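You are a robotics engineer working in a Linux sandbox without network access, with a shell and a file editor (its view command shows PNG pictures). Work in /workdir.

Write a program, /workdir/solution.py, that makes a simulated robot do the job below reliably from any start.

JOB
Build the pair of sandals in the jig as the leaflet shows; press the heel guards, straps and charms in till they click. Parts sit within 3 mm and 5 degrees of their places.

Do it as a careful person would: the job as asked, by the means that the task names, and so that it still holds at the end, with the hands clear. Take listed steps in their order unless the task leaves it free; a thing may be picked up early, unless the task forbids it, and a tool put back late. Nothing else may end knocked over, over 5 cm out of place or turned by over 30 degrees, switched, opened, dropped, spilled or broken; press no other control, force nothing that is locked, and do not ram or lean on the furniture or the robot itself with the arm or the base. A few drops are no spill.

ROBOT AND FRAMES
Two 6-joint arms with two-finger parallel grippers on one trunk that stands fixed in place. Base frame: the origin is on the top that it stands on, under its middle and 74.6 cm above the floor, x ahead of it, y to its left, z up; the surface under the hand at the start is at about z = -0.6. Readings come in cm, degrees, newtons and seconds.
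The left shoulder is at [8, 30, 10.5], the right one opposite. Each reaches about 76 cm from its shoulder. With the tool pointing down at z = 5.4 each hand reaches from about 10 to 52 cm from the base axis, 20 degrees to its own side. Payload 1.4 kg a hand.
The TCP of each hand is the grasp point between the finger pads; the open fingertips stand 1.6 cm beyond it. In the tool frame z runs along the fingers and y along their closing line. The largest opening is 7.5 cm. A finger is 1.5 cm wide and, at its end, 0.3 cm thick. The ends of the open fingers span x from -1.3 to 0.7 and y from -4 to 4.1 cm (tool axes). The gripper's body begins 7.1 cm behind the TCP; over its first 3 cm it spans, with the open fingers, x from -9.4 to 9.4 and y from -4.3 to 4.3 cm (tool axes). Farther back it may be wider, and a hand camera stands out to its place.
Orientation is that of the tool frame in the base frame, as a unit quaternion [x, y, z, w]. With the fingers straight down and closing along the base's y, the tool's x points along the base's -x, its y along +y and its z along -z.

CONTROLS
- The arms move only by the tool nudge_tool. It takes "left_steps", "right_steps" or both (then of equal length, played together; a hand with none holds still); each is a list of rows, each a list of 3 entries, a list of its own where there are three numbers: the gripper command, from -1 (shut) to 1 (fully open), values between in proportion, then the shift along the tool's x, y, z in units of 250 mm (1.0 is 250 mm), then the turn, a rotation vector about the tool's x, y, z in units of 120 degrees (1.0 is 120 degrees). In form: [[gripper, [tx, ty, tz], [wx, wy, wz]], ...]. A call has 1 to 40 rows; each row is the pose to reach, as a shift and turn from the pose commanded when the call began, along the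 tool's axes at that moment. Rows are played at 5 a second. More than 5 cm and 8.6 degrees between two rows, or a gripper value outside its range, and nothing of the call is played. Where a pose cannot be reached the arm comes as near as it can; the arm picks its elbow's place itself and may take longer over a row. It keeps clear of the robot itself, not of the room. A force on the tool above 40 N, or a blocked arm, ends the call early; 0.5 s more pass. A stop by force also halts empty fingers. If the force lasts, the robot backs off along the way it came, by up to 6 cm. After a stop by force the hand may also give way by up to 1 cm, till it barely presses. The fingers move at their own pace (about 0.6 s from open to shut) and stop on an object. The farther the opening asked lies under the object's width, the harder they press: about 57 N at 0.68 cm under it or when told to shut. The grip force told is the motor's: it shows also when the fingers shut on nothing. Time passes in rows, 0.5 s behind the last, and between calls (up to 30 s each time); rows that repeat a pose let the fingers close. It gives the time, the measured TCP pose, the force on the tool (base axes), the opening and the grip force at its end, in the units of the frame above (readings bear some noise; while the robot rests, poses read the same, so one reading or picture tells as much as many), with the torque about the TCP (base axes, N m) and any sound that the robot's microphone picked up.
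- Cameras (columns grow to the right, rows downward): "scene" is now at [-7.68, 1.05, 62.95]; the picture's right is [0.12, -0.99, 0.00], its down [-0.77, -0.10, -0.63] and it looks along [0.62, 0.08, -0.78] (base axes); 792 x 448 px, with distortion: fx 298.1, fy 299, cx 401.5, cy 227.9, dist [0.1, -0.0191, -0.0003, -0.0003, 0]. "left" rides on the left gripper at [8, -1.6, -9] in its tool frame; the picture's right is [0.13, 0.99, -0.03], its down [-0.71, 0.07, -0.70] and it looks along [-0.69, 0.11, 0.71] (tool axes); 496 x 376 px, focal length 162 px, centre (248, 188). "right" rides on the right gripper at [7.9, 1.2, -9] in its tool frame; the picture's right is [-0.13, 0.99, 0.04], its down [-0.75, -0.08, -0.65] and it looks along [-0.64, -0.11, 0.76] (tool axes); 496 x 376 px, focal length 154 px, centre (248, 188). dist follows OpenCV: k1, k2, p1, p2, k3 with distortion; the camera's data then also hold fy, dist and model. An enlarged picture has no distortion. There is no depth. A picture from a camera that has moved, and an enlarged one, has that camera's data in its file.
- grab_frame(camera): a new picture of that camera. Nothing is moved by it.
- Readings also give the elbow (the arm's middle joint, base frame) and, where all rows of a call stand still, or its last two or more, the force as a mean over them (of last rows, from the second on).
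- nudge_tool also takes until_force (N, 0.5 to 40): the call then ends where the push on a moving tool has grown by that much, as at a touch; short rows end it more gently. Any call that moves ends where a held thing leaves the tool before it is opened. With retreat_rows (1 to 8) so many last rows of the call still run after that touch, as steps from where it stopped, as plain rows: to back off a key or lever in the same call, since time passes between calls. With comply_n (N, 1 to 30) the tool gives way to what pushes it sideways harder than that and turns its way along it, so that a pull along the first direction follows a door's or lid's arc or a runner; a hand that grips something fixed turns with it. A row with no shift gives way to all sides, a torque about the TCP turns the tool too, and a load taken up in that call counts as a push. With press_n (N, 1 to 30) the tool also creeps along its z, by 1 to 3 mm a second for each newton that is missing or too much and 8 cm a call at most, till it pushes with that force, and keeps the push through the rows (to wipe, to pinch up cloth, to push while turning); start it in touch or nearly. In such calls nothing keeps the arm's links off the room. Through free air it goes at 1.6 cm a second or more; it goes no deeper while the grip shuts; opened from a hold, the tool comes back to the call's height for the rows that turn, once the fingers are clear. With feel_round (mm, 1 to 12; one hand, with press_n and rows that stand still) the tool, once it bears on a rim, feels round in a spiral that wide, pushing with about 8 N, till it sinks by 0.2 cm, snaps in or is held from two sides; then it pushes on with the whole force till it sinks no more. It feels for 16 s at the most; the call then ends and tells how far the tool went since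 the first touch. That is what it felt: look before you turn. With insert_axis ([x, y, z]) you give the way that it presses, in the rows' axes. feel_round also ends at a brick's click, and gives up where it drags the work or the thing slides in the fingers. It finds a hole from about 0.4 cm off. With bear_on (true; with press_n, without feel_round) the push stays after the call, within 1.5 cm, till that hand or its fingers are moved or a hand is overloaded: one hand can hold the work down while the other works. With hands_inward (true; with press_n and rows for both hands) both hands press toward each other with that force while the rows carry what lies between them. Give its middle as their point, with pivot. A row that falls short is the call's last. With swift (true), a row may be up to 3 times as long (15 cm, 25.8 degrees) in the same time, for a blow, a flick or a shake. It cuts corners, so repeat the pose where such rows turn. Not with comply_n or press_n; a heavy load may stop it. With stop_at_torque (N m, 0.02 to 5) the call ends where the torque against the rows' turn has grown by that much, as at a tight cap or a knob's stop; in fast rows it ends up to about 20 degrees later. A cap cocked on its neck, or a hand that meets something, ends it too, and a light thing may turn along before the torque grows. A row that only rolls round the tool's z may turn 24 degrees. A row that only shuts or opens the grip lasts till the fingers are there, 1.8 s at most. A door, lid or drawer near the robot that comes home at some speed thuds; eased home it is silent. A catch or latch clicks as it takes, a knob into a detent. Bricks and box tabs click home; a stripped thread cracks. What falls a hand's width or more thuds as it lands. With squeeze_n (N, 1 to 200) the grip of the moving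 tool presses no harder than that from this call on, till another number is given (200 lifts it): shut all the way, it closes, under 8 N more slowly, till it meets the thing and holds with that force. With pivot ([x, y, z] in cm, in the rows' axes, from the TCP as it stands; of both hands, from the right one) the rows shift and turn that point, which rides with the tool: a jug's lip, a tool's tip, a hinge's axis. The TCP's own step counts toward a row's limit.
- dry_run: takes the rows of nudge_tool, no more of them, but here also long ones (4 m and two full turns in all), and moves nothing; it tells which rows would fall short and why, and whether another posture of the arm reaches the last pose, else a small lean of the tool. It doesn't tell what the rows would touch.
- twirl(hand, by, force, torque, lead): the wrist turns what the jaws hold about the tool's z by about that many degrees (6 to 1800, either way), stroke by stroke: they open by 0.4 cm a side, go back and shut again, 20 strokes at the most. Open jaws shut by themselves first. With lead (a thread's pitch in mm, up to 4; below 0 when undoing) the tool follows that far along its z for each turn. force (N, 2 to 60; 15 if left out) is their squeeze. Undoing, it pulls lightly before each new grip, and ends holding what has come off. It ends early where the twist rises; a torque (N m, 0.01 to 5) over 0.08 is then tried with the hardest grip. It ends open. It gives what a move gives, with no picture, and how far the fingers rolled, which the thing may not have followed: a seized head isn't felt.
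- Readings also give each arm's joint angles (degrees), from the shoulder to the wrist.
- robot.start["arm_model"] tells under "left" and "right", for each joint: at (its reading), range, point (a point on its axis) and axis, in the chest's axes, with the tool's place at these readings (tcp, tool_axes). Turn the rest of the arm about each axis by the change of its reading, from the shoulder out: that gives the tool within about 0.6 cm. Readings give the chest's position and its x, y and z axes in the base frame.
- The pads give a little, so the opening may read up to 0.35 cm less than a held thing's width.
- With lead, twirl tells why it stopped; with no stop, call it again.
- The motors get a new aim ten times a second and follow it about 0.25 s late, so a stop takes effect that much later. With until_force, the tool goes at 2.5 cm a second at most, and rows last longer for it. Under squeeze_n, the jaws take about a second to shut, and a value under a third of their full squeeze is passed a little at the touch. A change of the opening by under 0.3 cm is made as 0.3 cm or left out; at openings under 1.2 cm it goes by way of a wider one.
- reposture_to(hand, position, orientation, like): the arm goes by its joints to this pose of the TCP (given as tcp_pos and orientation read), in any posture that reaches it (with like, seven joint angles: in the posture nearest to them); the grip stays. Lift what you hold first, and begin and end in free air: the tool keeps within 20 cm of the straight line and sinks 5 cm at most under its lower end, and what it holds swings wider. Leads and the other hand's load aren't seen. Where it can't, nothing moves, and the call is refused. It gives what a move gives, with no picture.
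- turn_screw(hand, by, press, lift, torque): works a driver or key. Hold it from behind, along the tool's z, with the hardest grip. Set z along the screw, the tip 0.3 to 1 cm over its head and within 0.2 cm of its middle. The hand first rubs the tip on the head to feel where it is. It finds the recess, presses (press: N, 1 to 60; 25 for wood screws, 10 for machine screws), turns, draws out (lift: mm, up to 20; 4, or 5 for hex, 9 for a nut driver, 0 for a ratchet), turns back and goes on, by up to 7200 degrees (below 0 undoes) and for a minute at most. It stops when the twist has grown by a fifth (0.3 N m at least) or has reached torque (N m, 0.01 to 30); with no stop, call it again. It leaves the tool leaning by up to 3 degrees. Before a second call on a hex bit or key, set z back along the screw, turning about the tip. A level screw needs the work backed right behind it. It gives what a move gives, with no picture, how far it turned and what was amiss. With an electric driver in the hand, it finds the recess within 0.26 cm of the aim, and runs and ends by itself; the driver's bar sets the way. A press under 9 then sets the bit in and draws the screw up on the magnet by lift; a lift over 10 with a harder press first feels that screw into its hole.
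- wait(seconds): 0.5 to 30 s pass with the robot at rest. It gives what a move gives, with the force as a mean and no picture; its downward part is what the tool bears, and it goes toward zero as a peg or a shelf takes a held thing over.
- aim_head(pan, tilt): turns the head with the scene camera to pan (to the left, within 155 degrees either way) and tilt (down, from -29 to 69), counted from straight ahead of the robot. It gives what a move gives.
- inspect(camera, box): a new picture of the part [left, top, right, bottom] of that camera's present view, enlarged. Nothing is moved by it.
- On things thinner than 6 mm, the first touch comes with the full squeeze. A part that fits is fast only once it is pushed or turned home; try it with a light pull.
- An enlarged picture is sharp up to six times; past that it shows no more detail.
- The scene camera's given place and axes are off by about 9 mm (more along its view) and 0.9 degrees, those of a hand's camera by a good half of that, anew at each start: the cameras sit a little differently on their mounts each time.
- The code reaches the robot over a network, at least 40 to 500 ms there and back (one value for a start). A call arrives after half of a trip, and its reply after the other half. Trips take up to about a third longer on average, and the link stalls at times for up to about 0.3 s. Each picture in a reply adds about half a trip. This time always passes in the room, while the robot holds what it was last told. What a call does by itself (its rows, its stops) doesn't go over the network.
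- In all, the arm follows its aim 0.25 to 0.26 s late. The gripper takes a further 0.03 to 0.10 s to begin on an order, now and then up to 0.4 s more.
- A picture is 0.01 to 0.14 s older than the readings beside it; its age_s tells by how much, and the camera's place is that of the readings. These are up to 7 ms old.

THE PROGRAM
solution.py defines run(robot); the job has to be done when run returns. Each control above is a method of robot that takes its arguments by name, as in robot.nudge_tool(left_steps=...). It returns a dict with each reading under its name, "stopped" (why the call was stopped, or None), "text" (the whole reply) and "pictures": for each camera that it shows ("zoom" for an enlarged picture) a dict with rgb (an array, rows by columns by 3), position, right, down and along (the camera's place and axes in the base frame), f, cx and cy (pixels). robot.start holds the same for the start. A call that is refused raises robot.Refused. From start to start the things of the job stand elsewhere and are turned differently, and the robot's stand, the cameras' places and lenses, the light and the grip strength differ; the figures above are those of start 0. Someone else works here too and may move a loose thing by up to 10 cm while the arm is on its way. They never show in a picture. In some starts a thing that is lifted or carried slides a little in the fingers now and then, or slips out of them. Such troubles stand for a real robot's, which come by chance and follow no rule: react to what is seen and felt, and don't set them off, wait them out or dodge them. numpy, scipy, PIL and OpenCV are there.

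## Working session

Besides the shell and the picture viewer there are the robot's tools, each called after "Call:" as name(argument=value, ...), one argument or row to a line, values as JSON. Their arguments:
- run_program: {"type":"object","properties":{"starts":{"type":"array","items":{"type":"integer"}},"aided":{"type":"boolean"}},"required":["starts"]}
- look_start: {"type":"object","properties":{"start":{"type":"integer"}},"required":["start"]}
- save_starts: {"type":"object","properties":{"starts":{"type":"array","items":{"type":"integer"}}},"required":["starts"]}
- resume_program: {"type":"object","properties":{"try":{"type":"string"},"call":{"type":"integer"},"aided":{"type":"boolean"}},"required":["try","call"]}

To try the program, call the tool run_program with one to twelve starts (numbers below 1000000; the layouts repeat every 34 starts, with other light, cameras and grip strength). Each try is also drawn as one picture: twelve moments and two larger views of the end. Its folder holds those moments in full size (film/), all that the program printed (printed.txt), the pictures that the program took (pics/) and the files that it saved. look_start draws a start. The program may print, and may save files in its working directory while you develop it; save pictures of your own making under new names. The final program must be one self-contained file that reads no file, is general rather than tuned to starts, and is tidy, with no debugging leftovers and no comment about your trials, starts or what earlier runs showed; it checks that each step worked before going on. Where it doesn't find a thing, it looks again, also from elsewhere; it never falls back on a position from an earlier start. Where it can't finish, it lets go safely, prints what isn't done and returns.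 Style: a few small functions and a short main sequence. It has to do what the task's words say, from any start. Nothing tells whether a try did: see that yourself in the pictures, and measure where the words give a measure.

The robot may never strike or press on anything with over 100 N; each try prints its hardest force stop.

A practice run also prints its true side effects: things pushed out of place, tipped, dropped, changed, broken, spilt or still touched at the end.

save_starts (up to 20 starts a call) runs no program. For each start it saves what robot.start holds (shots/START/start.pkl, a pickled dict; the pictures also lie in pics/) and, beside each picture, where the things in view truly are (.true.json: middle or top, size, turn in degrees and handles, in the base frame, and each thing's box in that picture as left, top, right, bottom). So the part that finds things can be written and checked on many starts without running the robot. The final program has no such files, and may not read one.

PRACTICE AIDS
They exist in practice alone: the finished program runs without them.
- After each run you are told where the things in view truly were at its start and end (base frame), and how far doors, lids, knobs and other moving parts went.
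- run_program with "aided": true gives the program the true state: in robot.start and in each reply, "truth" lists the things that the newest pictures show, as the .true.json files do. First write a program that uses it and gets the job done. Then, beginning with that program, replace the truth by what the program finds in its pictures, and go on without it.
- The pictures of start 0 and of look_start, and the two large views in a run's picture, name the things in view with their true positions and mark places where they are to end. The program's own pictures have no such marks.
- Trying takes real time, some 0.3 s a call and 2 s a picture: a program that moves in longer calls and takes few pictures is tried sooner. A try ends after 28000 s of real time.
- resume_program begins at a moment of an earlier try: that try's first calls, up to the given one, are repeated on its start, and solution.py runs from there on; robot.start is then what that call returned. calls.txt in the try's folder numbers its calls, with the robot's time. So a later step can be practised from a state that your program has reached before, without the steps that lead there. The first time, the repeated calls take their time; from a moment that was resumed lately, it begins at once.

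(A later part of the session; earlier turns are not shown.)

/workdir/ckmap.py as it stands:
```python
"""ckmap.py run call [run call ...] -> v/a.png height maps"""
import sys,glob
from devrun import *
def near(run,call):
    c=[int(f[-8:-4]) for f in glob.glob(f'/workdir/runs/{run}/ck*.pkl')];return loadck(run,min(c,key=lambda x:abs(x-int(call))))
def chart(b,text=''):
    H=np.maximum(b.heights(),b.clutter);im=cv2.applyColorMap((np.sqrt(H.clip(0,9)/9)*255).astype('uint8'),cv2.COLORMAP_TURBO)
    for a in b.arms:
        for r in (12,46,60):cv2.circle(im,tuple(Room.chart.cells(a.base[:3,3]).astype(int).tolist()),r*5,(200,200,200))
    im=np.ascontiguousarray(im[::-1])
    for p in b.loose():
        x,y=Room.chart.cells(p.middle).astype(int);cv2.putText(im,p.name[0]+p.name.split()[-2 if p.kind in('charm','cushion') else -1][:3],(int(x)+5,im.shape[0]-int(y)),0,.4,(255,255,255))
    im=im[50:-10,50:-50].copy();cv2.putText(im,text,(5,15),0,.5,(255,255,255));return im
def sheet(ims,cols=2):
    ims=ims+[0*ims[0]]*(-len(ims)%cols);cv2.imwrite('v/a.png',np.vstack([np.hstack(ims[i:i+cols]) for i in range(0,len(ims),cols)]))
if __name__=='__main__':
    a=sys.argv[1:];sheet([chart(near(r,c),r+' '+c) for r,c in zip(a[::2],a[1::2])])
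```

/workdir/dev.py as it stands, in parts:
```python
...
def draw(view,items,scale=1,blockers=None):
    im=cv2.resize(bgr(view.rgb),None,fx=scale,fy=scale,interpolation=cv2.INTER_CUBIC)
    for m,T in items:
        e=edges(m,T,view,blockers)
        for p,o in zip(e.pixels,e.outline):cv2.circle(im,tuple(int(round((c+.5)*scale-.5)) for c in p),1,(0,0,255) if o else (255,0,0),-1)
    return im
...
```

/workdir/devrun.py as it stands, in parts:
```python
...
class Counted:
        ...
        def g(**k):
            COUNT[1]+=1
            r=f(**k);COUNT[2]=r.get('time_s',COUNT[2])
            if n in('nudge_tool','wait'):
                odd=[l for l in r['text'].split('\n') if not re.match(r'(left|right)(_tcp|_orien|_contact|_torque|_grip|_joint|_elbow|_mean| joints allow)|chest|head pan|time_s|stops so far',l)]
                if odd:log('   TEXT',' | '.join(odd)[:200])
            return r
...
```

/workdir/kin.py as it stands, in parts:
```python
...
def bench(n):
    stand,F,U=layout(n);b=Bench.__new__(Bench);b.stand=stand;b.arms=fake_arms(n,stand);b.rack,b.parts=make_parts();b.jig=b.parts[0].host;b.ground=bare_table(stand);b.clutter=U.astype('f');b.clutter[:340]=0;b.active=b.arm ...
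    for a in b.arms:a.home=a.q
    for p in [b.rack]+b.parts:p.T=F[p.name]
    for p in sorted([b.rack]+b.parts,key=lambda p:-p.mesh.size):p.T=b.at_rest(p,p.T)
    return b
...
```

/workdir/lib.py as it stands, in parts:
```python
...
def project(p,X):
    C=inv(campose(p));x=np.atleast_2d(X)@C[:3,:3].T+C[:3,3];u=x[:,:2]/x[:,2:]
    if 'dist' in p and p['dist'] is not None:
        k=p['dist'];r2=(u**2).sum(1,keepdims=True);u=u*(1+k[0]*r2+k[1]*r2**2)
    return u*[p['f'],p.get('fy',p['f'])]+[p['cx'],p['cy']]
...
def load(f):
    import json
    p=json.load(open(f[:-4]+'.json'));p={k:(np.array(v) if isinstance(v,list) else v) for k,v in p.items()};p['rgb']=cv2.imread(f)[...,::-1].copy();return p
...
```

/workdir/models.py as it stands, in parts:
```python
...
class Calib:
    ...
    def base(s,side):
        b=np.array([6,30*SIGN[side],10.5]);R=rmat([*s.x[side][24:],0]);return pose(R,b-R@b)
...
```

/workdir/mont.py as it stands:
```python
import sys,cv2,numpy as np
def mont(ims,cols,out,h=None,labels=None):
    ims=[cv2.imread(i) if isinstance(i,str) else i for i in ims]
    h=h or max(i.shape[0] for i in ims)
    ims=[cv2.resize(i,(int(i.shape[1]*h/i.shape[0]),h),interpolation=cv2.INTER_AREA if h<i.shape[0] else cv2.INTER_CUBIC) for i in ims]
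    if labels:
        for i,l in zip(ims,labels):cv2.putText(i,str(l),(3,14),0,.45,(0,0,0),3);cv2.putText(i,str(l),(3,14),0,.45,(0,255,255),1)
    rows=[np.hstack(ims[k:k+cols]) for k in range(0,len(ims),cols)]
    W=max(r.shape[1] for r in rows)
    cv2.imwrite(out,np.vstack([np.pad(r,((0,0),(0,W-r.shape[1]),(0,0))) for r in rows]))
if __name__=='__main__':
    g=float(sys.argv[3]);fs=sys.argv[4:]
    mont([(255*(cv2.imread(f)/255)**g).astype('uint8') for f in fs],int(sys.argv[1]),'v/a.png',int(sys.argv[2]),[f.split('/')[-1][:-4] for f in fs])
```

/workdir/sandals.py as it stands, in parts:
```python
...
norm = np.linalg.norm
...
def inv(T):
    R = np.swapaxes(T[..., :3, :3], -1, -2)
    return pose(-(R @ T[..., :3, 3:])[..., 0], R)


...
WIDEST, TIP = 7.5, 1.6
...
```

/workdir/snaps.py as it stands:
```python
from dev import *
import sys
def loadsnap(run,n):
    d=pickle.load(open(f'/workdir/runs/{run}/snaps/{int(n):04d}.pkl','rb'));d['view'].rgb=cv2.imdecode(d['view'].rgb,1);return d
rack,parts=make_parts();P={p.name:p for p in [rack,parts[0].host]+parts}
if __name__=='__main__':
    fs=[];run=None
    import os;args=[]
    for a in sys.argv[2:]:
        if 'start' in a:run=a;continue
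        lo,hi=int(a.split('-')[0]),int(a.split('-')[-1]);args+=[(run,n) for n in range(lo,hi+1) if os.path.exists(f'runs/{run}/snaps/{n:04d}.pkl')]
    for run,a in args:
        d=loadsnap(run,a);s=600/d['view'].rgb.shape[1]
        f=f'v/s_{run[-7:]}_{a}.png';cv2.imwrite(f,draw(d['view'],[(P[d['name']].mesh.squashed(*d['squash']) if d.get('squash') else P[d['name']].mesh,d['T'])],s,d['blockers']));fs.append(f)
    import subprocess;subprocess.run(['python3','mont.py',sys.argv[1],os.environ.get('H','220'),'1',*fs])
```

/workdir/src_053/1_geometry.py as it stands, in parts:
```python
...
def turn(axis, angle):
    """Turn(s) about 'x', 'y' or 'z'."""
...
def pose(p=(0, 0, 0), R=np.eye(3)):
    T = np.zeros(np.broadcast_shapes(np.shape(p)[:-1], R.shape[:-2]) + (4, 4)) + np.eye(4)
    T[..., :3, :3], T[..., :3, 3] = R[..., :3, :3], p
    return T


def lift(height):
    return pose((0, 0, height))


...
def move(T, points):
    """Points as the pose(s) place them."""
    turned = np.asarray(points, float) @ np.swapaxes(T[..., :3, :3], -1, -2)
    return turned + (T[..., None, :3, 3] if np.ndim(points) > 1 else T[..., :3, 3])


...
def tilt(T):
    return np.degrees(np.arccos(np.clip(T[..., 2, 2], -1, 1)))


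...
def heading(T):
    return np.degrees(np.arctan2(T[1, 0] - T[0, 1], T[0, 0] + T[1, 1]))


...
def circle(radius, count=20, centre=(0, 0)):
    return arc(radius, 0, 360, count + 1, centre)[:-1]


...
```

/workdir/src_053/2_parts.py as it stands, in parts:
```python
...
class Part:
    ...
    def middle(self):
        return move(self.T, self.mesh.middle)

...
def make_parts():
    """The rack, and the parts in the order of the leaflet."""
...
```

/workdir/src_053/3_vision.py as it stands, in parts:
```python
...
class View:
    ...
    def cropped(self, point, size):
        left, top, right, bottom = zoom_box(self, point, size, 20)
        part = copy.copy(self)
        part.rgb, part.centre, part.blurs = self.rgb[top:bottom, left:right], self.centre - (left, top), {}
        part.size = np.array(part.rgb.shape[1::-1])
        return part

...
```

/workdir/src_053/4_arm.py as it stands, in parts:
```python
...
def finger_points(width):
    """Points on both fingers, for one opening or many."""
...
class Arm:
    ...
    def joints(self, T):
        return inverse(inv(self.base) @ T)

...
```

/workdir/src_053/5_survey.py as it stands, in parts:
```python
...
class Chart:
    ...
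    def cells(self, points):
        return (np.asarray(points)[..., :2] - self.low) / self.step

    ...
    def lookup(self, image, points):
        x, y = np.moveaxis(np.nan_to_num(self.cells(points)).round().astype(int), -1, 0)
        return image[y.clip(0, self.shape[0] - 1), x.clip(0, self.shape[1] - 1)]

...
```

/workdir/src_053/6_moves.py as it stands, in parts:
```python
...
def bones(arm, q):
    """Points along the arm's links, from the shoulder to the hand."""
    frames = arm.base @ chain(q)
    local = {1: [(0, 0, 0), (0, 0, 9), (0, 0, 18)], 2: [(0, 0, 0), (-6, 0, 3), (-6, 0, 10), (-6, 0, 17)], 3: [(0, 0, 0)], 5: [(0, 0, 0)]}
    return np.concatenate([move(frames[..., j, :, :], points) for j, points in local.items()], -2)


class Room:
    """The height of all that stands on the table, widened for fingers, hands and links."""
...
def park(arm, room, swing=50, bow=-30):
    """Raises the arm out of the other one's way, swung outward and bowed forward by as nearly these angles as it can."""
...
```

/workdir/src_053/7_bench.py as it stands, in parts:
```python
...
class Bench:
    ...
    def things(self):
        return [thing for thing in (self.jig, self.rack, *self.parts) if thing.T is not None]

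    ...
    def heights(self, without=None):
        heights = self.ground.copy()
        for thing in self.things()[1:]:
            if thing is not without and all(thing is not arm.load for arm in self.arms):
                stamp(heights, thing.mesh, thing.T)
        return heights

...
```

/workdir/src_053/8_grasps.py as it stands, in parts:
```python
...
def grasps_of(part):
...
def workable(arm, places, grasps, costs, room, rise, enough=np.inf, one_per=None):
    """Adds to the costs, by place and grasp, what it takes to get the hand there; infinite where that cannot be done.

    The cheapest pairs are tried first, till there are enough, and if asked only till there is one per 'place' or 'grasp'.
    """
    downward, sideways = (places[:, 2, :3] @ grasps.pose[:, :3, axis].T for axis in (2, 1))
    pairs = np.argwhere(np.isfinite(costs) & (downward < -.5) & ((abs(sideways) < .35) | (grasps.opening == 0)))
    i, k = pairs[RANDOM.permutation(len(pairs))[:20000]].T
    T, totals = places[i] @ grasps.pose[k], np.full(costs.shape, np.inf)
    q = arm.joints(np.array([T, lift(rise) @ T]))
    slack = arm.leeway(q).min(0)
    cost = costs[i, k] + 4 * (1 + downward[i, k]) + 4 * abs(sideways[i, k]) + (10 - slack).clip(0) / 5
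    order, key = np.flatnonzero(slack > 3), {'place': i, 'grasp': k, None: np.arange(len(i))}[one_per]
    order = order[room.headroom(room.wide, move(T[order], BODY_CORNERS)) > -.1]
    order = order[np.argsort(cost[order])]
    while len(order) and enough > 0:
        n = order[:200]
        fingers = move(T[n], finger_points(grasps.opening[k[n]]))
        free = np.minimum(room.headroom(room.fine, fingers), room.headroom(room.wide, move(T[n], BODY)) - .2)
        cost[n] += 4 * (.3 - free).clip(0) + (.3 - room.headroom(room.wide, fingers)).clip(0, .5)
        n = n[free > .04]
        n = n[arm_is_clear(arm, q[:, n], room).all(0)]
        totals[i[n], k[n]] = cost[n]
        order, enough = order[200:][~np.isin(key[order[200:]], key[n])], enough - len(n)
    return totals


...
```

View /workdir/v/a.png

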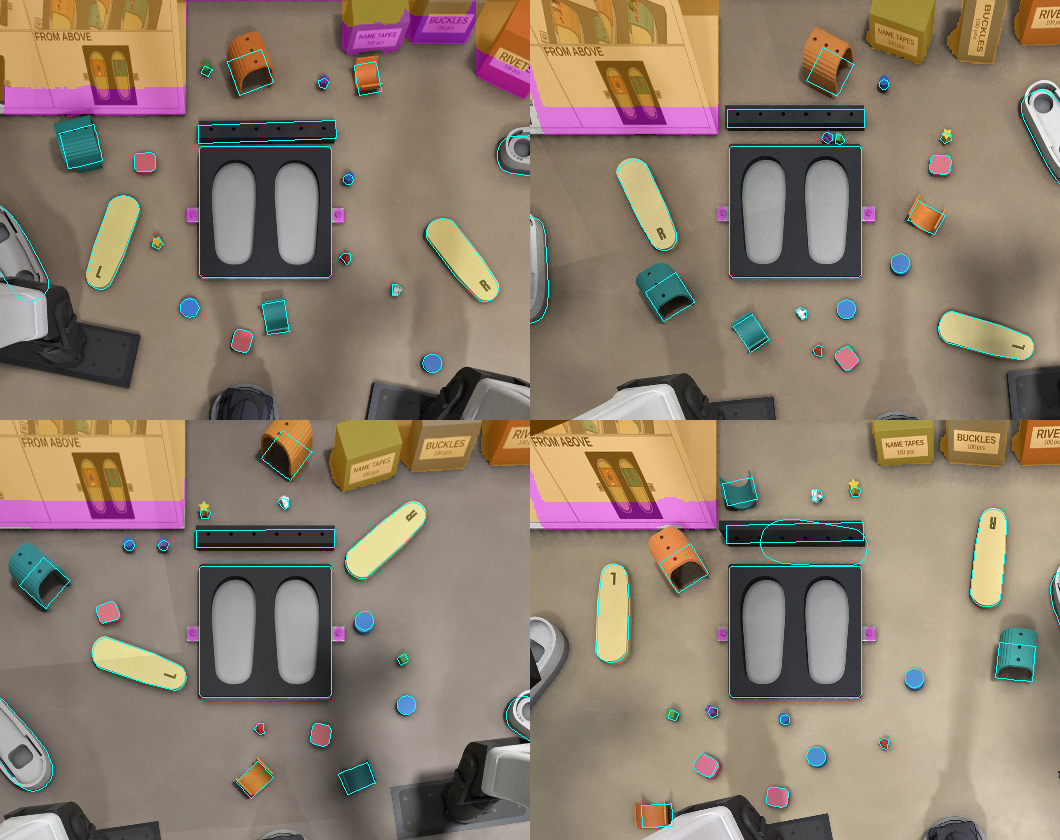

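```bash
cd /workdir && ls layouts | tr '\n' ' '; grep -n "def clutter_heights" -A16 src/5_*.py; cat > t75.py <<'E'
import sys
args=[int(a) for a in sys.argv[1:]];sys.argv=sys.argv[:1]
from kin import *
def rolled(g,roll):
    return g._replace(pose=g.pose@lift(TIP-.5)@turn('x',roll)@lift(.5-TIP),opening=np.minimum(WIDEST,g.opening+.2))
def count(b,p,g,room):
    return sum(np.isfinite(workable(a,p.T[None],g._replace(),g.cost[None],room,1.5)).sum() for a in b.arms)
for n in args:
    b=bench(n);out=[]
    for a in b.arms:park(a,b.room())
    for p in b.parts:
        room=b.room(p);g=grasps_of(p)
        if count(b,p,g,room):continue
        keep=[(o,o.T) for o in b.parts if o is not p]
        for o,_ in keep:o.T=None
        bare=b.room(p)
        for o,T in keep:o.T=T
        if count(b,p,g,bare):continue
        r=[int(sum(count(b,p,rolled(g,s*k),bare) for s in (-1,1))) for k in (8,16,24)]
        a=min(b.arms,key=lambda a:norm(p.middle-a.base[:3,3]));v=move(inv(a.base),p.middle)
        out.append('%s t%.0f (%.0f,%.0f) r%.0f a%.0f %s'%(p.name.replace(' charm','').replace(' cushion',''),tilt(p.T),*p.middle[:2],norm(v[:2]),np.degrees(np.arctan2(v[1],v[0])),r))
    print(n,' | '.join(out),flush=True)
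E
sed -i 's/abs(sideways) < .35/abs(sideways) < .45/' src/8_grasps.py; ./build.sh; export OPENBLAS_NUM_THREADS=1; (python3 t75.py $(seq 0 16) > /tmp/a.txt 2>&1 & python3 t75.py $(seq 17 33) > /tmp/b.txt 2>&1; wait); cat /tmp/a.txt /tmp/b.txt | cut -c1-330
```

```text
0.pkl 1.pkl 10.pkl 11.pkl 12.pkl 13.pkl 14.pkl 15.pkl 16.pkl 17.pkl 18.pkl 19.pkl 2.pkl 20.pkl 21.pkl 22.pkl 23.pkl 24.pkl 25.pkl 26.pkl 27.pkl 28.pkl 29.pkl 3.pkl 30.pkl 31.pkl 32.pkl 33.pkl 4.pkl 5.pkl 6.pkl 7.pkl 8.pkl 9.pkl 211:def clutter_heights(clutter, unseen):
212-    """Guesses the height of unknown things from their breadth. Tall ones stand at the back, where the leaflet leans."""
213-    inner = np.pad(clutter[6:-6, 6:-6], 6)
214-    labels, count = ndimage.label(ndimage.binary_opening(inner, iterations=3))
215-    radii = PLAN.step * np.array([0, *ndimage.maximum(ndimage.distance_transform_edt(labels), labels, np.arange(count) + 1)])
216-    areas, y = (np.bincount(labels.ravel()) * PLAN.step ** 2 * (radii > 0))[labels], PLAN.points()[..., 1]
217-    leaflet, tall = (areas > 400) & (y > 10), (radii[labels] > 2.2) & (y > 10)
218-    partly_seen = ndimage.binary_dilation((areas > 5) & (y > 24) & ~tall, iterations=12)  # a box may have the table's colour
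219-    heights = np.where(tall | partly_seen, 13, np.minimum(1.5 * radii, 3.9)[labels])
220-    slope = 2 + 1.3 * PLAN.step * np.maximum.accumulate(leaflet).cumsum(0)
221-    hidden_back = np.interp(y, (17.7, 33), (8, 26), left=0) * unseen
222-    return PLAN.lookup(np.maximum(np.where(slope > 2, slope, heights), hidden_back).astype('f'), Room.chart.points())
0 right footbed t0 (24,20) r53 a4 [8, 0, 0] | teal strap t0 (28,-22) r11 a-10 [82, 147, 224] | white cloud t90 (-12,9) r45 a-27 [0, 0, 0]
1 right footbed t0 (22,-31) r17 a113 [0, 0, 0] | white cloud t90 (2,-1) r38 a-48 [0, 0, 0] | red heart t90 (23,-28) r15 a106 [0, 0, 0]
2 
3 left footbed t0 (25,19) r33 a10 [10, 0, 0]
4 right round t0 (-10,-18) r10 a26 [7, 0, 0] | white cloud t90 (-7,12) r39 a8 [0, 0, 0]
5 right sole t0 (45,9) r62 a-31 [0, 0, 20] | left round t0 (5,27) r64 a10 [0, 0, 0]
6 
7 
8 left round t0 (-12,-25) r9 a16 [0, 0, 0] | white cloud t90 (15,17) r55 a32 [0, 0, 0]
9 right square t0 (-25,-18) r8 a4 [0, 0, 0] | red heart t90 (19,21) r60 a24 [0, 0, 0]
10 right round t0 (-5,-13) r9 a25 [0, 0, 0]
11 teal heel guard t90 (9,23) r63 a-25 [6, 6, 0]
12 left round t0 (1,26) r62 a-28 [0, 0, 0]
13 
14 
15 
16 red heart t90 (3,5) r40 a41 [0, 0, 0]
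17 right round t0 (2,22) r62 a28 [0, 0, 0]
18 teal heel guard t90 (28,-30) r10 a162 [0, 0, 0]
19 teal heel guard t90 (-1,27) r59 a-20 [0, 22, 15]
20 teal heel guard t90 (8,27) r59 a-18 [56, 69, 24]
21 green diamond t0 (-9,24) r50 a-15 [0, 70, 65]
22 
23 left square t0 (-4,-21) r9 a-51 [0, 0, 0]
24 
25 green diamond t90 (7,12) r52 a-31 [0, 0, 0] | purple flower t46 (5,12) r51 a-29 [0, 2, 14]
26 
27 
28 
29 white cloud t90 (5,26) r58 a12 [0, 0, 0]
30 left square t0 (-3,-26) r7 a-32 [0, 0, 0] | teal heel guard t90 (-9,22) r56 a-7 [3, 0, 0] | white cloud t90 (4,22) r56 a-20 [0, 0, 0]
31 
32 yellow star t0 (5,27) r63 a-21 [0, 9, 82]
33 orange strap t0 (3,28) r63 a19 [0, 0, 0] | white cloud t90 (3,21) r57 a23 [0, 0, 0]
```

```bash
cd /workdir && python3 - <<'E'
from ckmap import *
import pickle
b=near('053_start237',540);im=chart(b)[:330,150:560]
d=pickle.load(open(sorted(glob.glob('runs/053_start237/plan*.pkl'))[0],'rb'));v=d['view'];v.rgb=cv2.imdecode(v.rgb,1)
c=v.cropped((5,24,3),50).rgb[...,::-1];c=cv2.resize(c,None,fx=330/c.shape[0],fy=330/c.shape[0],interpolation=cv2.INTER_AREA)
cv2.imwrite('v/a.png',np.hstack([im,c]));print([a.base[:2,3] for a in b.arms],heading(b.parts[10].T))
E
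python3 - <<'E'
import json,glob
for n in (33,21,25,5):
    for f in glob.glob(f'/workdir/shots/{n}/pics/*scene*.true.json'):
        d=json.load(open(f));d=d if isinstance(d,list) else d.get('things',d)
        print(n,[(t['name'],t.get('size')) for t in d if not any(k in t['name'] for k in ('sole','cushion','footbed','guard','strap','charm'))])
E
```

```text
[array([-27.37843445, -36.5433566 ]), array([ 32.13864181, -27.85796885])] 142.86438074870352
33 []
21 []
25 []
5 []
```

View /workdir/v/a.png

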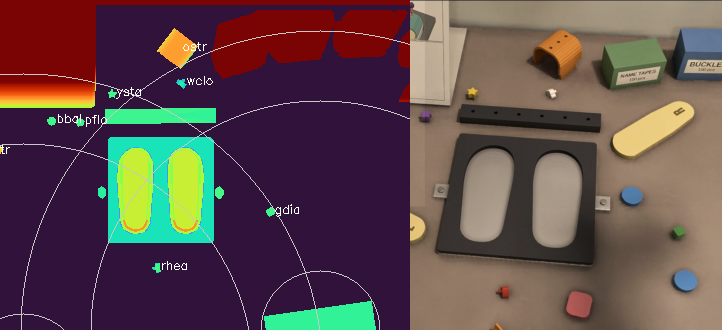

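```bash
cd /workdir && cat > t76.py <<'E'
from ckmap import *
import pickle
ims=[]
for n in (237,225,229,234,231,236):
    d=pickle.load(open(sorted(glob.glob('runs/053_start%d/plan*.pkl'%n))[0],'rb'));v=d['view'];v.rgb=cv2.imdecode(v.rgb,1)
    # rectify on the vertical plane y=24
    x,z=np.meshgrid(np.arange(5,62,.1),np.arange(22,-6,-.1));p=v.project(np.stack([x,24+0*x,z],-1).reshape(-1,3)).reshape(*x.shape,2).astype('f')
    im=cv2.remap(v.rgb,p,None,1)[...,::-1].copy()
    for h in (0,5,10):im[220-10*h,::4]=255
    ims.append(im)
sheet(ims)
E
python3 t76.py; python3 - <<'E'
from lib import *
for n in (33,21,25):print([(t['name'][:12],t['centre'],t['yaw']) for t in things(n) if 'orange sandal' in t['name'] or 'flower' in t['name']])
E
```

```text
Traceback (most recent call last):
  File "<stdin>", line 2, in <module>
NameError: name 'things' is not defined
```

View /workdir/v/a.png

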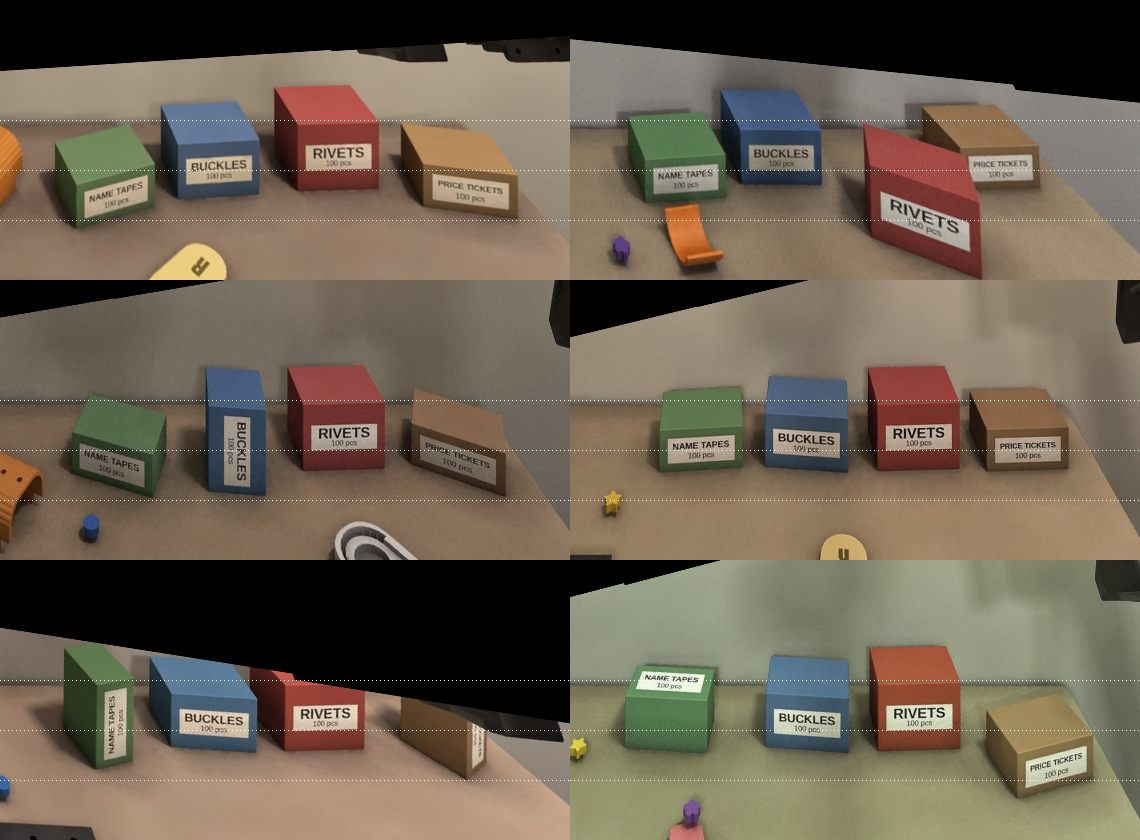

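```bash
cd /workdir && W=140 ./L 053_start233 "look_over" | awk '$1>770&&$1<835' | grep -v "gripped\|put \|orange strap \." | head -26; echo; W=140 ./L 053_start234 "look_over" | awk '$1>815&&$1<925' | grep -v "put \|orange strap \." | head -30; grep -h "TEXT.*short\|TEXT.*reach" runs/053*/log.txt | sed 's/.*(row [0-9]*: //; s/; short.*//' | sort | uniq -c
```

```text
773 rec orange strap 1.01 [.23 -.02 -.11 -.53 -.33 .12] tilt .13 low .03 
773 shove white cloud right [5.27 26.41 .57] [2.28 -8.5 .] 39.05 side -.62 axis .39
778 refit white cloud .23 [-.01 .2 .04 -1.09 -1.47 -6.75]
779 rec white cloud .67 [.25 1.1 .65 -1.82 -2.45 -.03] tilt 89.18 low .62 
779 TROUBLE orange strap the white cloud has moved
786 rec white cloud .67 [-.25 -.93 -.42 116.29 92.36 .41] tilt 90.01 low .08 
786 shove white cloud right [5.29 26.55 .56] [4.4 -7.62 .] 42.71 side -.64 axis .16
789 refit white cloud .45 [.34 .15 -.09 .08 -2.42 -2.49]
790 rec white cloud .71 [.15 .41 .24 -112.87 -90.63 -.9] tilt 89.51 low .36 
790 TROUBLE orange strap the white cloud has moved
796 rec white cloud .54 [.7 -.33 -.04 -3.87 .13 179.38] tilt 91.9 low -.08 
796 shove white cloud right [5.95 26.55 .57] [2.28 -8.5 .] 41.94 side -.67 axis .39
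802 refit white cloud .33 [.28 .35 .02 -1.34 .35 -3.07]
803 rec white cloud .61 [-.58 .31 .57 -68.9 82.3 126.65] tilt 78.86 low .16 
803 TROUBLE orange strap the white cloud has moved
807 rec white cloud .67 [.08 -.47 -.4 -112.01 -67.76 -8.25] tilt 89.61 low .02 
807 shove white cloud right [5.63 26.48 .59] [4.4 -7.62 .] 46.9 side -.73 axis .15
810 refit white cloud .51 [-.22 .17 .07 3.79 -1.42 -4.32]
811 rec white cloud .6 [-.19 .03 .16 -113.5 -89.89 -1.31] tilt 89.38 low .29 
811 TROUBLE orange strap the white cloud has moved
817 rec white cloud .72 [.03 -.25 .32 -1.82 -3.57 -.56] tilt 88.31 low .28 
817 shove white cloud right [5.44 26.29 .57] [2.48 -9.27 .] 42.1 side -.66 axis .39
820 refit white cloud .33 [.32 .52 .17 .99 2.78 -1.88]
821 rec white cloud .68 [.04 .92 .58 -.42 -1.57 .67] tilt 89.02 low .56 
825 slide felt .28 tip .28
832 rec white cloud .27 [.6 -1.21 -2.56 -46.65 -53.13 -86.05] tilt 40.17 low -2.62 

817 refit white cloud .73 [.01 .14 -.01 -.73 .69 .03]
820 slide felt -.19 tip -.19
827 rec white cloud .16 [.9 -2.07 .08 149.71 -10.58 1.22] tilt 86.02 low -.08 
828 rec white cloud .58 [-1.88 .84 -.03 2.35 -1.1 -20.4] tilt 89.53 low -.06 
830 aside white cloud left 19.62 None [-32.93 -20.19] tilt 90.0 90.0 tool 30.0 30.0 pad [-.36 1.23] w 1.8 2.9
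833 refit white cloud .77 [.03 .04 .02 -.39 .53 -.34]
836 felt .93
842 gripped white cloud width .0 of 1.8 force 35.7 [-.24 -.39 -.12 -1.32 .56 -.09]
844 TROUBLE orange strap the fingers missed the white cloud
848 rec white cloud .59 [.11 .04 .02 4.39 -2.38 -.27] tilt 89.48 low -.11 
848 aside white cloud left 23.16 None [-33.66 -18.27] tilt 90.0 90.0 tool 30.0 30.0 pad [-.36 1.23] w 1.8 2.9
851 refit white cloud .84 [-.28 .05 -.02 .07 .04 .54]
854 felt .71
859 gripped white cloud width .0 of 1.8 force 38.9 [-.11 .06 .32 .25 .13 .3]
861 TROUBLE orange strap the fingers missed the white cloud
866 rec white cloud .6 [.34 -.29 -.41 3.22 -1.61 -.58] tilt 89.14 low -.15 
866 shove white cloud left [.33 22.36 .57] [-5.12 -1.37 .] 31.87 side -.39 axis .64
869 refit white cloud .77 [-.03 .04 -.07 .48 .58 .9]
875 slide felt -.14 tip -.14
881 rec white cloud .63 [.61 -1.15 .03 2.41 -.88 29.58] tilt 89.27 low -.06 
883 shove white cloud left [-3.46 20.03 .57] [-5.3 . .] 30.59 side .1 axis 1.0
886 refit white cloud .26 [-.07 -.13 .02 .36 1.26 -.88]
887 rec white cloud .16 [-.35 -1. .61 -75.75 -73.17 -60.01] tilt 171.59 low .21 
887 TROUBLE orange strap the white cloud has moved
892 rec white cloud .68 [.08 .03 -.04 1.92 .21 .36] tilt 89.64 low -.06 
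892 shove white cloud left [-3.37 20.06 .57] [-5.12 -1.37 .] 29.67 side .08 axis .94
895 refit white cloud .49 [-.09 -.04 -.01 .52 -.32 .34]
896 rec white cloud .28 [-.09 -.03 -.01 2.01 -.51 .21] tilt 90.35 low -.04 
896 rec white cloud .28 [-.09 -.03 -.01 2.01 -.51 .21] tilt 90.35 low -.04 SLANT
896 TROUBLE orange strap the white cloud has moved
      1 the arm would meet the other arm
     16 the arm would meet the robot's body
```

```bash
cd /workdir && grep -h "^83[4-9]\|^84[0-2]" runs/053_start234/log.txt | cut -c1-130; python3 - <<'E'
from ckmap import *
from snaps import loadsnap
b=near('053_start234',829);d=loadsnap('053_start234',833);a=b.arms[0]
T=lift(-2.2)@d['tool'];q=a.joints(T);print(q,bones(a,q).round(1).tolist())
H=b.room(b.parts[12]);P=move(T,np.vstack([finger_points(2.9),BODY]));g=P[:,2]-Room.chart.lookup(H.wide,P);i=g.argsort()[:400:25];print(np.c_[P[i],g[i]].round(1).tolist())
H=np.maximum(b.heights(),b.clutter);im=cv2.applyColorMap((np.sqrt(H.clip(0,9)/9)*255).astype('uint8'),cv2.COLORMAP_TURBO)
for p in np.vstack([P[P[:,2]<6],bones(a,q)]):cv2.circle(im,tuple(Room.chart.cells(p).astype(int).tolist()),1,(255,255,255))
im=im[::-1][:330,150:560];v=d['view'].rgb[...,::-1];cv2.imwrite('v/a.png',np.hstack([im,cv2.resize(v,(330,330)),cv2.resize(loadsnap('053_start234',848)['view'].rgb[...,::-1],(330,330))]))
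E
```

```text
836 2008s   felt 0.93
837 2012s   settle 0.82 [ 0.33  0.19  1.18  1.19 -0.3  -0.39]
838 2016s   settle 0.8 [ 0.35  0.21  1.12  1.   -0.5  -0.28]
840 2021s   settle 0.85 [ 0.33  0.28  1.18  1.51 -0.34 -0.17]
841 2024s   settle 0.85 [ 0.35  0.31  1.13  1.5  -0.77 -0.25]
842 2026s  gripped white cloud charm width 0.0 of 1.8 force 35.7 [-0.24 -0.39 -0.12 -1.32  0.56 -0.09]
[-28.9   64.08  43.22  64.47 -27.52 109.58] [[-5.2, -32.2, 10.1], [-2.7, -24.6, 14.2], [-0.2, -16.9, 18.3], [2.2, -9.8, 22.0], [3.6, -5.5, 27.0], [5.7, 0.9, 25.0], [7.7, 7.3, 23.0], [9.9, 14.2, 20.9], [10.1, 15.3, 13.6]]
[[0.9, 23.7, -0.4, -0.4], [-1.0, 21.0, -0.1, -0.1], [0.1, 19.9, 0.2, 0.2], [0.1, 24.1, 0.4, 0.4], [2.5, 23.0, 0.7, 0.7], [2.9, 18.3, 1.1, 1.1], [8.9, 14.2, 2.8, 1.6], [8.7, 16.2, 3.6, 2.2], [8.0, 12.9, 2.8, 2.8], [6.5, 17.8, 5.1, 3.7], [-0.4, 17.8, 6.2, 4.8], [10.3, 15.1, 7.0, 5.7], [11.3, 20.1, 6.6, 6.6], [4.9, 22.7, 7.4, 7.4], [2.1, 20.9, 8.2, 8.2], [1.6, 22.1, 9.0, 9.0]]
```

View /workdir/v/a.png

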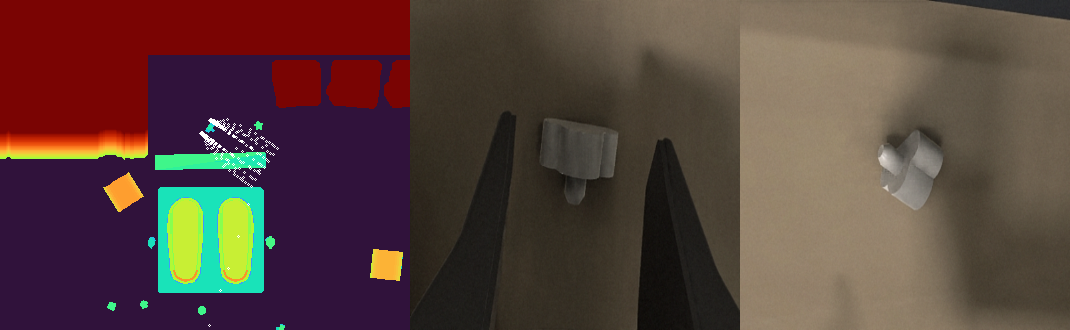

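```bash
cd /workdir && cat B | tail -5; ./B 053 | cut -c1-200 | head -30; grep "^ *83[2-9]\|^ *84[0-3]" runs/053_start234/calls.txt | cut -c1-260; grep -h "^8[0-3][0-9] " runs/053_start234/log.txt | grep "settle\|TEXT\|shove" | cut -c1-150
```

```text
        if re.search(' (aside|direct|shove) ',l):last=re.sub(r' charm| heel| cushion|\.\d+|\[.*?\]| lean.*','',' '.join(l.split()[3:]));st='take'
        if ' put ' in l:st='put'
        if ' misfit ' in l:st='press'
        if 'settle' in l and 'settle' not in L[i+1] and float(l.split()[3])>.22 and k<int((sys.argv+[6])[2]):
            k+=1;print(r[-2:],l.split()[0],st,re.sub(r' +',' ',l.split('settle')[1]).replace('0.','.'),last)
25 141 put  .23 [ .09 -.17 -.09 -.23 -.46 .05] left sole right 2 jig  tilt 0 0 tool 6 6 pad  w 6 7
26 225 take  .31 [-.01 -.29 -.12 -.25 .23 -.32] left round left 15 None  tilt 0 0 tool 36 36 pad  w 2 4
26 1065 put  .23 [ .03 -.05 -.35 -.15 -.41 .18] yellow star right 10 strap  tilt 0 0 tool 42 42 pad  w 1 2
26 1184 take  .34 [ .29 -.17 .07 .1 -.3 -.4 ] red heart left 6 strap  tilt 46 0 tool 28 18 pad  w 1 2
28 425 put  .31 [-.17 -.22 .16 . .14 .37] right square right 9 sole  tilt 0 0 tool 24 24 pad  w 3 4
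28 513 put  .37 [ .21 .24 -.05 -.18 -.1 -.35] right footbed right 5 sole  tilt 0 0 tool 30 30 pad  w 4 6
28 665 take  .28 [ .16 .15 .28 .36 -.2 .07] purple flower left 11 None  tilt 0 0 tool 30 30 pad  w 1 2
28 702 take  .37 [ .04 .13 .55 .65 -.08 -.13] orange strap left 12 None  tilt 0 0 tool 48 48 pad  w 5 6
29 227 put  .26 [ .1 -.09 -.29 -.37 -.23 .07] right sole right 2 jig  tilt 0 0 tool 24 24 pad  w 6 7
32 165 put  .25 [ .04 -.13 -.24 -.37 -.34 .22] left sole right 3 jig  tilt 0 0 tool 30 30 pad  w 6 7
32 195 put  .29 [-.22 -.04 -.17 -.57 .22 .05] right sole left 1 jig  tilt 0 0 tool 0 0 pad  w 6 7
32 385 put  .26 [ .22 -.07 -.16 -.14 .01 -.07] right footbed left 2 sole  tilt 0 0 tool 6 6 pad  w 4 6
32 877 put  .32 [ .09 .18 -.41 -.03 -.08 -.19] yellow star right 9 strap  tilt 0 0 tool 42 42 pad  w 1 2
32 909 put  .27 [-.13 -.04 .38 .16 .38 .15] green diamond right 4 strap  tilt 0 0 tool 18 18 pad  w 1 2
33 163 put  .32 [-.02 -.08 -.46 -.28 .37 -.04] left sole left 1 jig  tilt 0 0 tool 12 12 pad  w 6 7
33 376 put  .24 [-.23 .03 -.05 .09 .18 .21] right square right 4 sole  tilt 0 0 tool 0 0 pad  w 2 4
33 405 put  .32 [-.01 -.19 -.39 -.13 .32 -.03] left footbed left 3 sole  tilt 0 0 tool 18 18 pad  w 4 6
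33 909 take  .24 [ .22 .03 -.05 -.01 -.27 -.17] red heart right 17 None  tilt 90 90 tool 6 6 pad  w 1 2
33 1058 put  .31 [ .18 .18 .09 .32 -.18 -.38] teal strap right 1 sole  tilt 0 0 tool 0 0 pad  w 5 6
34 185 take  .26 [-.23 -.12 -.12 .05 .06 .31] right sole left 1 jig  tilt 0 0 tool 0 0 pad  w 6 7
34 196 put  .23 [ .13 -.14 -.08 -.02 -.13 -.14] right sole left 1 jig  tilt 0 0 tool 0 0 pad  w 6 7
34 841 take  .85 [ .35 .31 1.13 1.5 -.77 -.25] white cloud left 19 None  tilt 90 90 tool 30 30 pad  w 1 2
34 858 take  .55 [ .03 .19 .85 .74 -.37 -.09] white cloud left 23 None  tilt 90 90 tool 30 30 pad  w 1 2
34 873 take  .32 [-.02 -.17 -.44 -.37 .01 .01] white cloud left   31 side -0 axis 0
35 135 take  .26 [ .17 -.07 -.28 -.21 -.34 -.27] yellow star right 11 None  tilt 0 0 tool 6 6 pad  w 1 2
35 185 put  .25 [-. -.11 -.31 -.32 -.09 .02] left sole right 1 jig  tilt 0 0 tool 24 24 pad  w 6 7
35 421 take  .27 [ .11 .25 . .07 .11 -.13] right footbed right 3 sole  tilt 5 0 tool 5 0 pad  w 4 6
35 449 press  .29 [ .23 .07 -.27 -.51 -.26 -.33] right footbed right 3 sole  tilt 5 0 tool 5 0 pad  w 4 6
35 748 press  .24 [-.02 .22 .14 .26 .35 -.16] teal strap left 3 sole  tilt 0 0 tool 30 30 pad  w 5 6
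36 200 put  .28 [ .08 -.17 -.26 -.3 -.45 .14] right sole right 7 jig  tilt 0 0 tool 42 42 pad  w 6 7
832 2000.5 s nudge_tool
833 2001.0 s inspect
834 2003.2 s nudge_tool
835 2006.1 s nudge_tool
836 2008.4 s nudge_tool
837 2012.1 s nudge_tool
838 2015.9 s nudge_tool
839 2017.0 s reposture_to
840 2020.7 s nudge_tool
841 2024.5 s nudge_tool
842 2026.2 s nudge_tool
843 2027.9 s nudge_tool
800 1921s   settle 0.09 [-0.07 -0.03  0.1  -0.02 -0.24  0.19]
804 1930s    TEXT heard: snap
814 1947s  shove white cloud charm left [ 3.53 21.78  0.57] [-8.5  -2.28  0.  ] 30.44 side -0.01 axis 0.87
818 1962s   settle 0.14 [-0.11  0.05 -0.11  0.06 -0.08  0.01]
837 2012s   settle 0.82 [ 0.33  0.19  1.18  1.19 -0.3  -0.39]
838 2016s   settle 0.8 [ 0.35  0.21  1.12  1.   -0.5  -0.28]
```

```bash
cd /workdir && python3 - <<'E'
from ckmap import *
import pickle
from dev import draw
ims=[]
rack,_=make_parts()
for n in (234,228,237,233):
    d=pickle.load(open(sorted(glob.glob('runs/053_start%d/plan*.pkl'%n))[0],'rb'));v=d['view'];v.rgb=cv2.imdecode(v.rgb,1)
    T=d['T']['rack'];c=v.cropped(T[:3,3],28);im=draw(c,[(rack.mesh,T)],560/c.rgb.shape[1],None);h=im.shape[0]//2;ims.append(cv2.resize(im[h-100:h+100],(560,200)));print(n,T[:3,3],heading(T))
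sheet(ims)
E
grep -n "rack" src/5_*.py | cut -c1-200
```

```text
234 [-0.07 15.86 -0.22] 1.3170584373986929
228 [ 1.89 14.53  0.01] -175.72193577864928
237 [ 0.  14.9  0. ] -179.69572537866244
233 [ 2.98 14.32  0.03] -179.92414502281355
126:        likeness = cv2.GaussianBlur(shade * allowed, (0, 0), sigma) - .8 * cv2.blur(shade, (int(7 * sigma),) * 2) * (part.kind != 'rack')
197:            sets, support = [part.poses_at(spot, 8 + 30 / part.mesh.size) for spot in spots], heights * (part.kind != 'rack')
```

View /workdir/v/a.png

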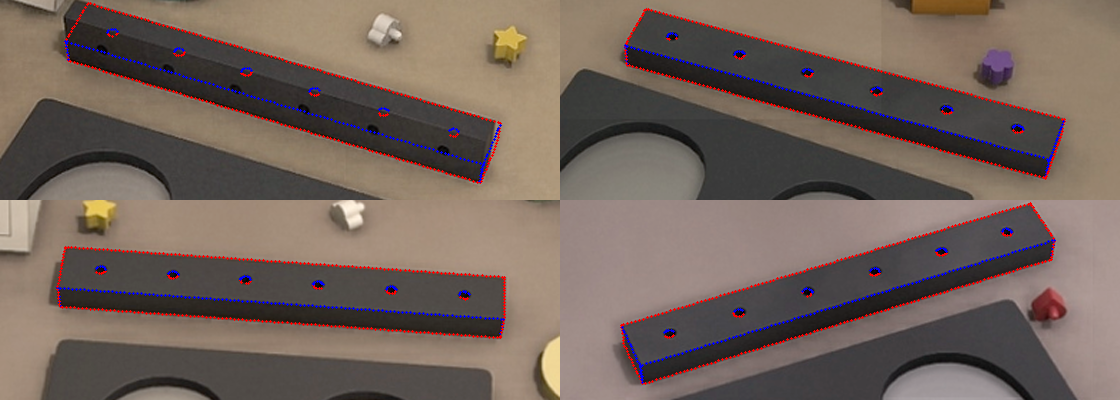

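```bash
cd /workdir && sed -n 112,209p src/5_*.py; cat t60.py | cut -c1-200
```

```text
def thick_parts(mask, radius):
    """The portion of a mask on the plan that discs of this radius can cover."""
    core = ndimage.distance_transform_edt(mask) * PLAN.step > radius
    return ndimage.distance_transform_edt(~core) * PLAN.step < radius + .5 if core.any() else core


def likely_spots(part, balanced, allowed):
    """Points on the plan where a patch of the part's size and colour shows."""
    shade, sigma = tint(balanced, part.colour), part.mesh.size / 5 / PLAN.step
    if part.colour == 'white':
        field = edge_field(150 * cv2.GaussianBlur(balanced, (0, 0), .6)) * allowed
        busy = ndimage.gaussian_filter(abs(field), sigma) - abs(ndimage.gaussian_filter(field, sigma))
        likeness = 3 * busy * cv2.GaussianBlur(shade * allowed, (0, 0), sigma / 2)
    else:
        likeness = cv2.GaussianBlur(shade * allowed, (0, 0), sigma) - .8 * cv2.blur(shade, (int(7 * sigma),) * 2) * (part.kind != 'rack')
    spots = peaks(PLAN, .6, likeness, 0 * likeness, 8, part.mesh.size / 2)
    return [T[:3, 3] for score, T in spots if score > max(.05, .3 * spots[0][0])]


def outline_poses(part, view, allowed):
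    """For each good match of a long flat part's outline: both ways round that it may lie."""
    top, bottom = part.mesh.hull[:, 2].max(), part.mesh.hull[:, 2].min()
    chart = Chart(*TABLE, .3)
    score, turns = match_outlines(view, chart, top - bottom, part.outlines, np.arange(0, 360, 5))
    spots = peaks(chart, -bottom, score * PLAN.lookup(allowed, chart.points()), turns, 6, 5)
    return [T @ turn('z', [-2, 0, 2, 178, 180, 182]) for _, T in spots]


def lowered(mesh, T, eye, support):
    """The pose, slid along the line of sight till the shape rests on the support's height."""
    sight = unit(move(T, mesh.middle) - eye)
    steps = np.arange(-6, 6, .02)[:, None] * sight
    clearance = move(T, mesh.hull)[:, 2].min() + steps[:, 2] - Room.chart.lookup(support, move(T, mesh.middle) + steps)
    return pose(steps[np.argmax(clearance <= 0)]) @ T if clearance.min() <= 0 else T


def matches(part, view, pose_sets, support, reach):
    """Score and pose of the best fit from each set of poses."""
    def plausible(T):
        middle = move(T, part.mesh.middle)
        return view.shows(view.project(middle)) and part.may_be_at(middle)
    found = []
    for poses in pose_sets:
        if plausible(poses[0]):
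            close = view.cropped(move(poses[0], part.mesh.middle), 1.7 * part.mesh.size + 1)
            poses = np.array([lowered(part.mesh, T, view.T[:3, 3], support) for T in poses])
            raised = move(poses[0], part.mesh.hull)[:, 2].min() > .5
            found.append(best_pose(part, poses, close, reach, (.5, .5, .5, 8, 8, 10) if raised and part.outlines else (.5, .5, .1, 2, 2, 10), 2))
    return [(score, T) for score, T, _ in found if score > .24 and plausible(T)]


def best_assignment(group, options, least):
    """One pose or None for each of these like parts, no two in the same place."""
    def worth(choice):
        places = [move(T, part.mesh.middle) for part, (_, T) in zip(group, choice) if T is not None]
        apart = all(norm(a - b) > 2.5 for a, b in itertools.combinations(places, 2))
        return sum(score for score, _ in choice) * apart
    return [T for _, T in max(itertools.product(*(found + [(least, None)] for found in options)), key=worth)]


def find_parts(view, wanted, known, ground, covered, least=.4, region=True):
    """Looks for the wanted parts, the large ones first. Returns the mask of other things on the table."""
    image, shown = from_above(view, PLAN, .6)
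    balanced, heights, known = image / view.white.astype('f'), ground.copy(), list(known)
    shapes = [silhouette(view, move(thing.T, thing.mesh.hull)) for thing in known]
    foreign = not_table(balanced, shown) & ~covered
    for thing in known:
        stamp(heights, thing.mesh, thing.T)

    def kin(part):
        return -round(part.mesh.size), part.kind, part.colour

    def clutter():
        return ndimage.binary_fill_holes(foreign & ~np.any(shapes, 0))
    for _, group in itertools.groupby(sorted(wanted, key=kin), kin):
        group = list(group)
        part = group[0]
        allowed = shown & region & ~thick_parts(clutter(), 2.4 if part.mesh.size < 5 else 6)
        allowed &= ~np.any([shape & (thing.colour == part.colour) for thing, shape in zip(known, shapes)], 0)
        options = [[] for _ in group]
        if part.outlines:
            sets, allowed = outline_poses(part, view, allowed & ~shapes[0]), allowed & shapes[0]
            options = [matches(one, view, sets, 0 * heights, .5) for one in group]
        if not part.outlines or any(one.carried for one in group):
            spots = likely_spots(part, balanced, allowed & ~(covered & (part.colour in ('white', 'dark'))))
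            sets, support = [part.poses_at(spot, 8 + 30 / part.mesh.size) for spot in spots], heights * (part.kind != 'rack')
            options = [found + matches(one, view, sets, support, .3 * part.mesh.size) for one, found in zip(group, options)]
        log('options', part.name, [[round(float(s), 2) for s, _ in o] for o in options])  # DEV
        for one, found, T in zip(group, options, best_assignment(group, options, least)):
            one.T, one.seen_closely = T, False
            one.hints += [(score, move(other, one.mesh.middle) * (1, 1, 0)) for score, other in found]
            if T is not None:
                known.append(one)
                shapes.append(silhouette(view, move(T, one.mesh.hull)))
                stamp(heights, one.mesh, T)
    fringe = ndimage.distance_transform_edt(~covered) * PLAN.step < 2.2
    return clutter() & ~fringe, fringe | ~shown

# replay surveys offline
from ckmap import *
import sandals
ims=[]
for run in sys.argv[1:]:
    b=near(run,0)
    for p in [b.rack]+b.parts:p.T=None;p.placed=False;p.wrong_places=[];p.carried=False
    b.clutter=(4.7 + 1.2 * (Room.chart.points()[..., 1] - 15).clip(0, 18)).astype('f');b.unseen=np.ones(PLAN.shape,bool)
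    sandals.park=lambda *a:None;sandals.snap_plan=lambda *a:None;sandals.log=lambda *a:None
    for f in sorted(glob.glob(f'runs/{run}/plan*.pkl'))[:2]:
        d=pickle.load(open(f,'rb'));v=d['view'];v.rgb=cv2.imdecode(v.rgb,1)
        for a,q in zip(b.arms,d['q']):a.read=a.command=q-a.errors(q-a.terms[2])
        sandals.overview=lambda *a:v
        b.survey(0)
    print(run,[p.name for p in b.parts if p.T is None],[(s.__name__,np.round(w,1)) for s,w in []])
    ims.append(chart(b,run))
sheet(ims)
```

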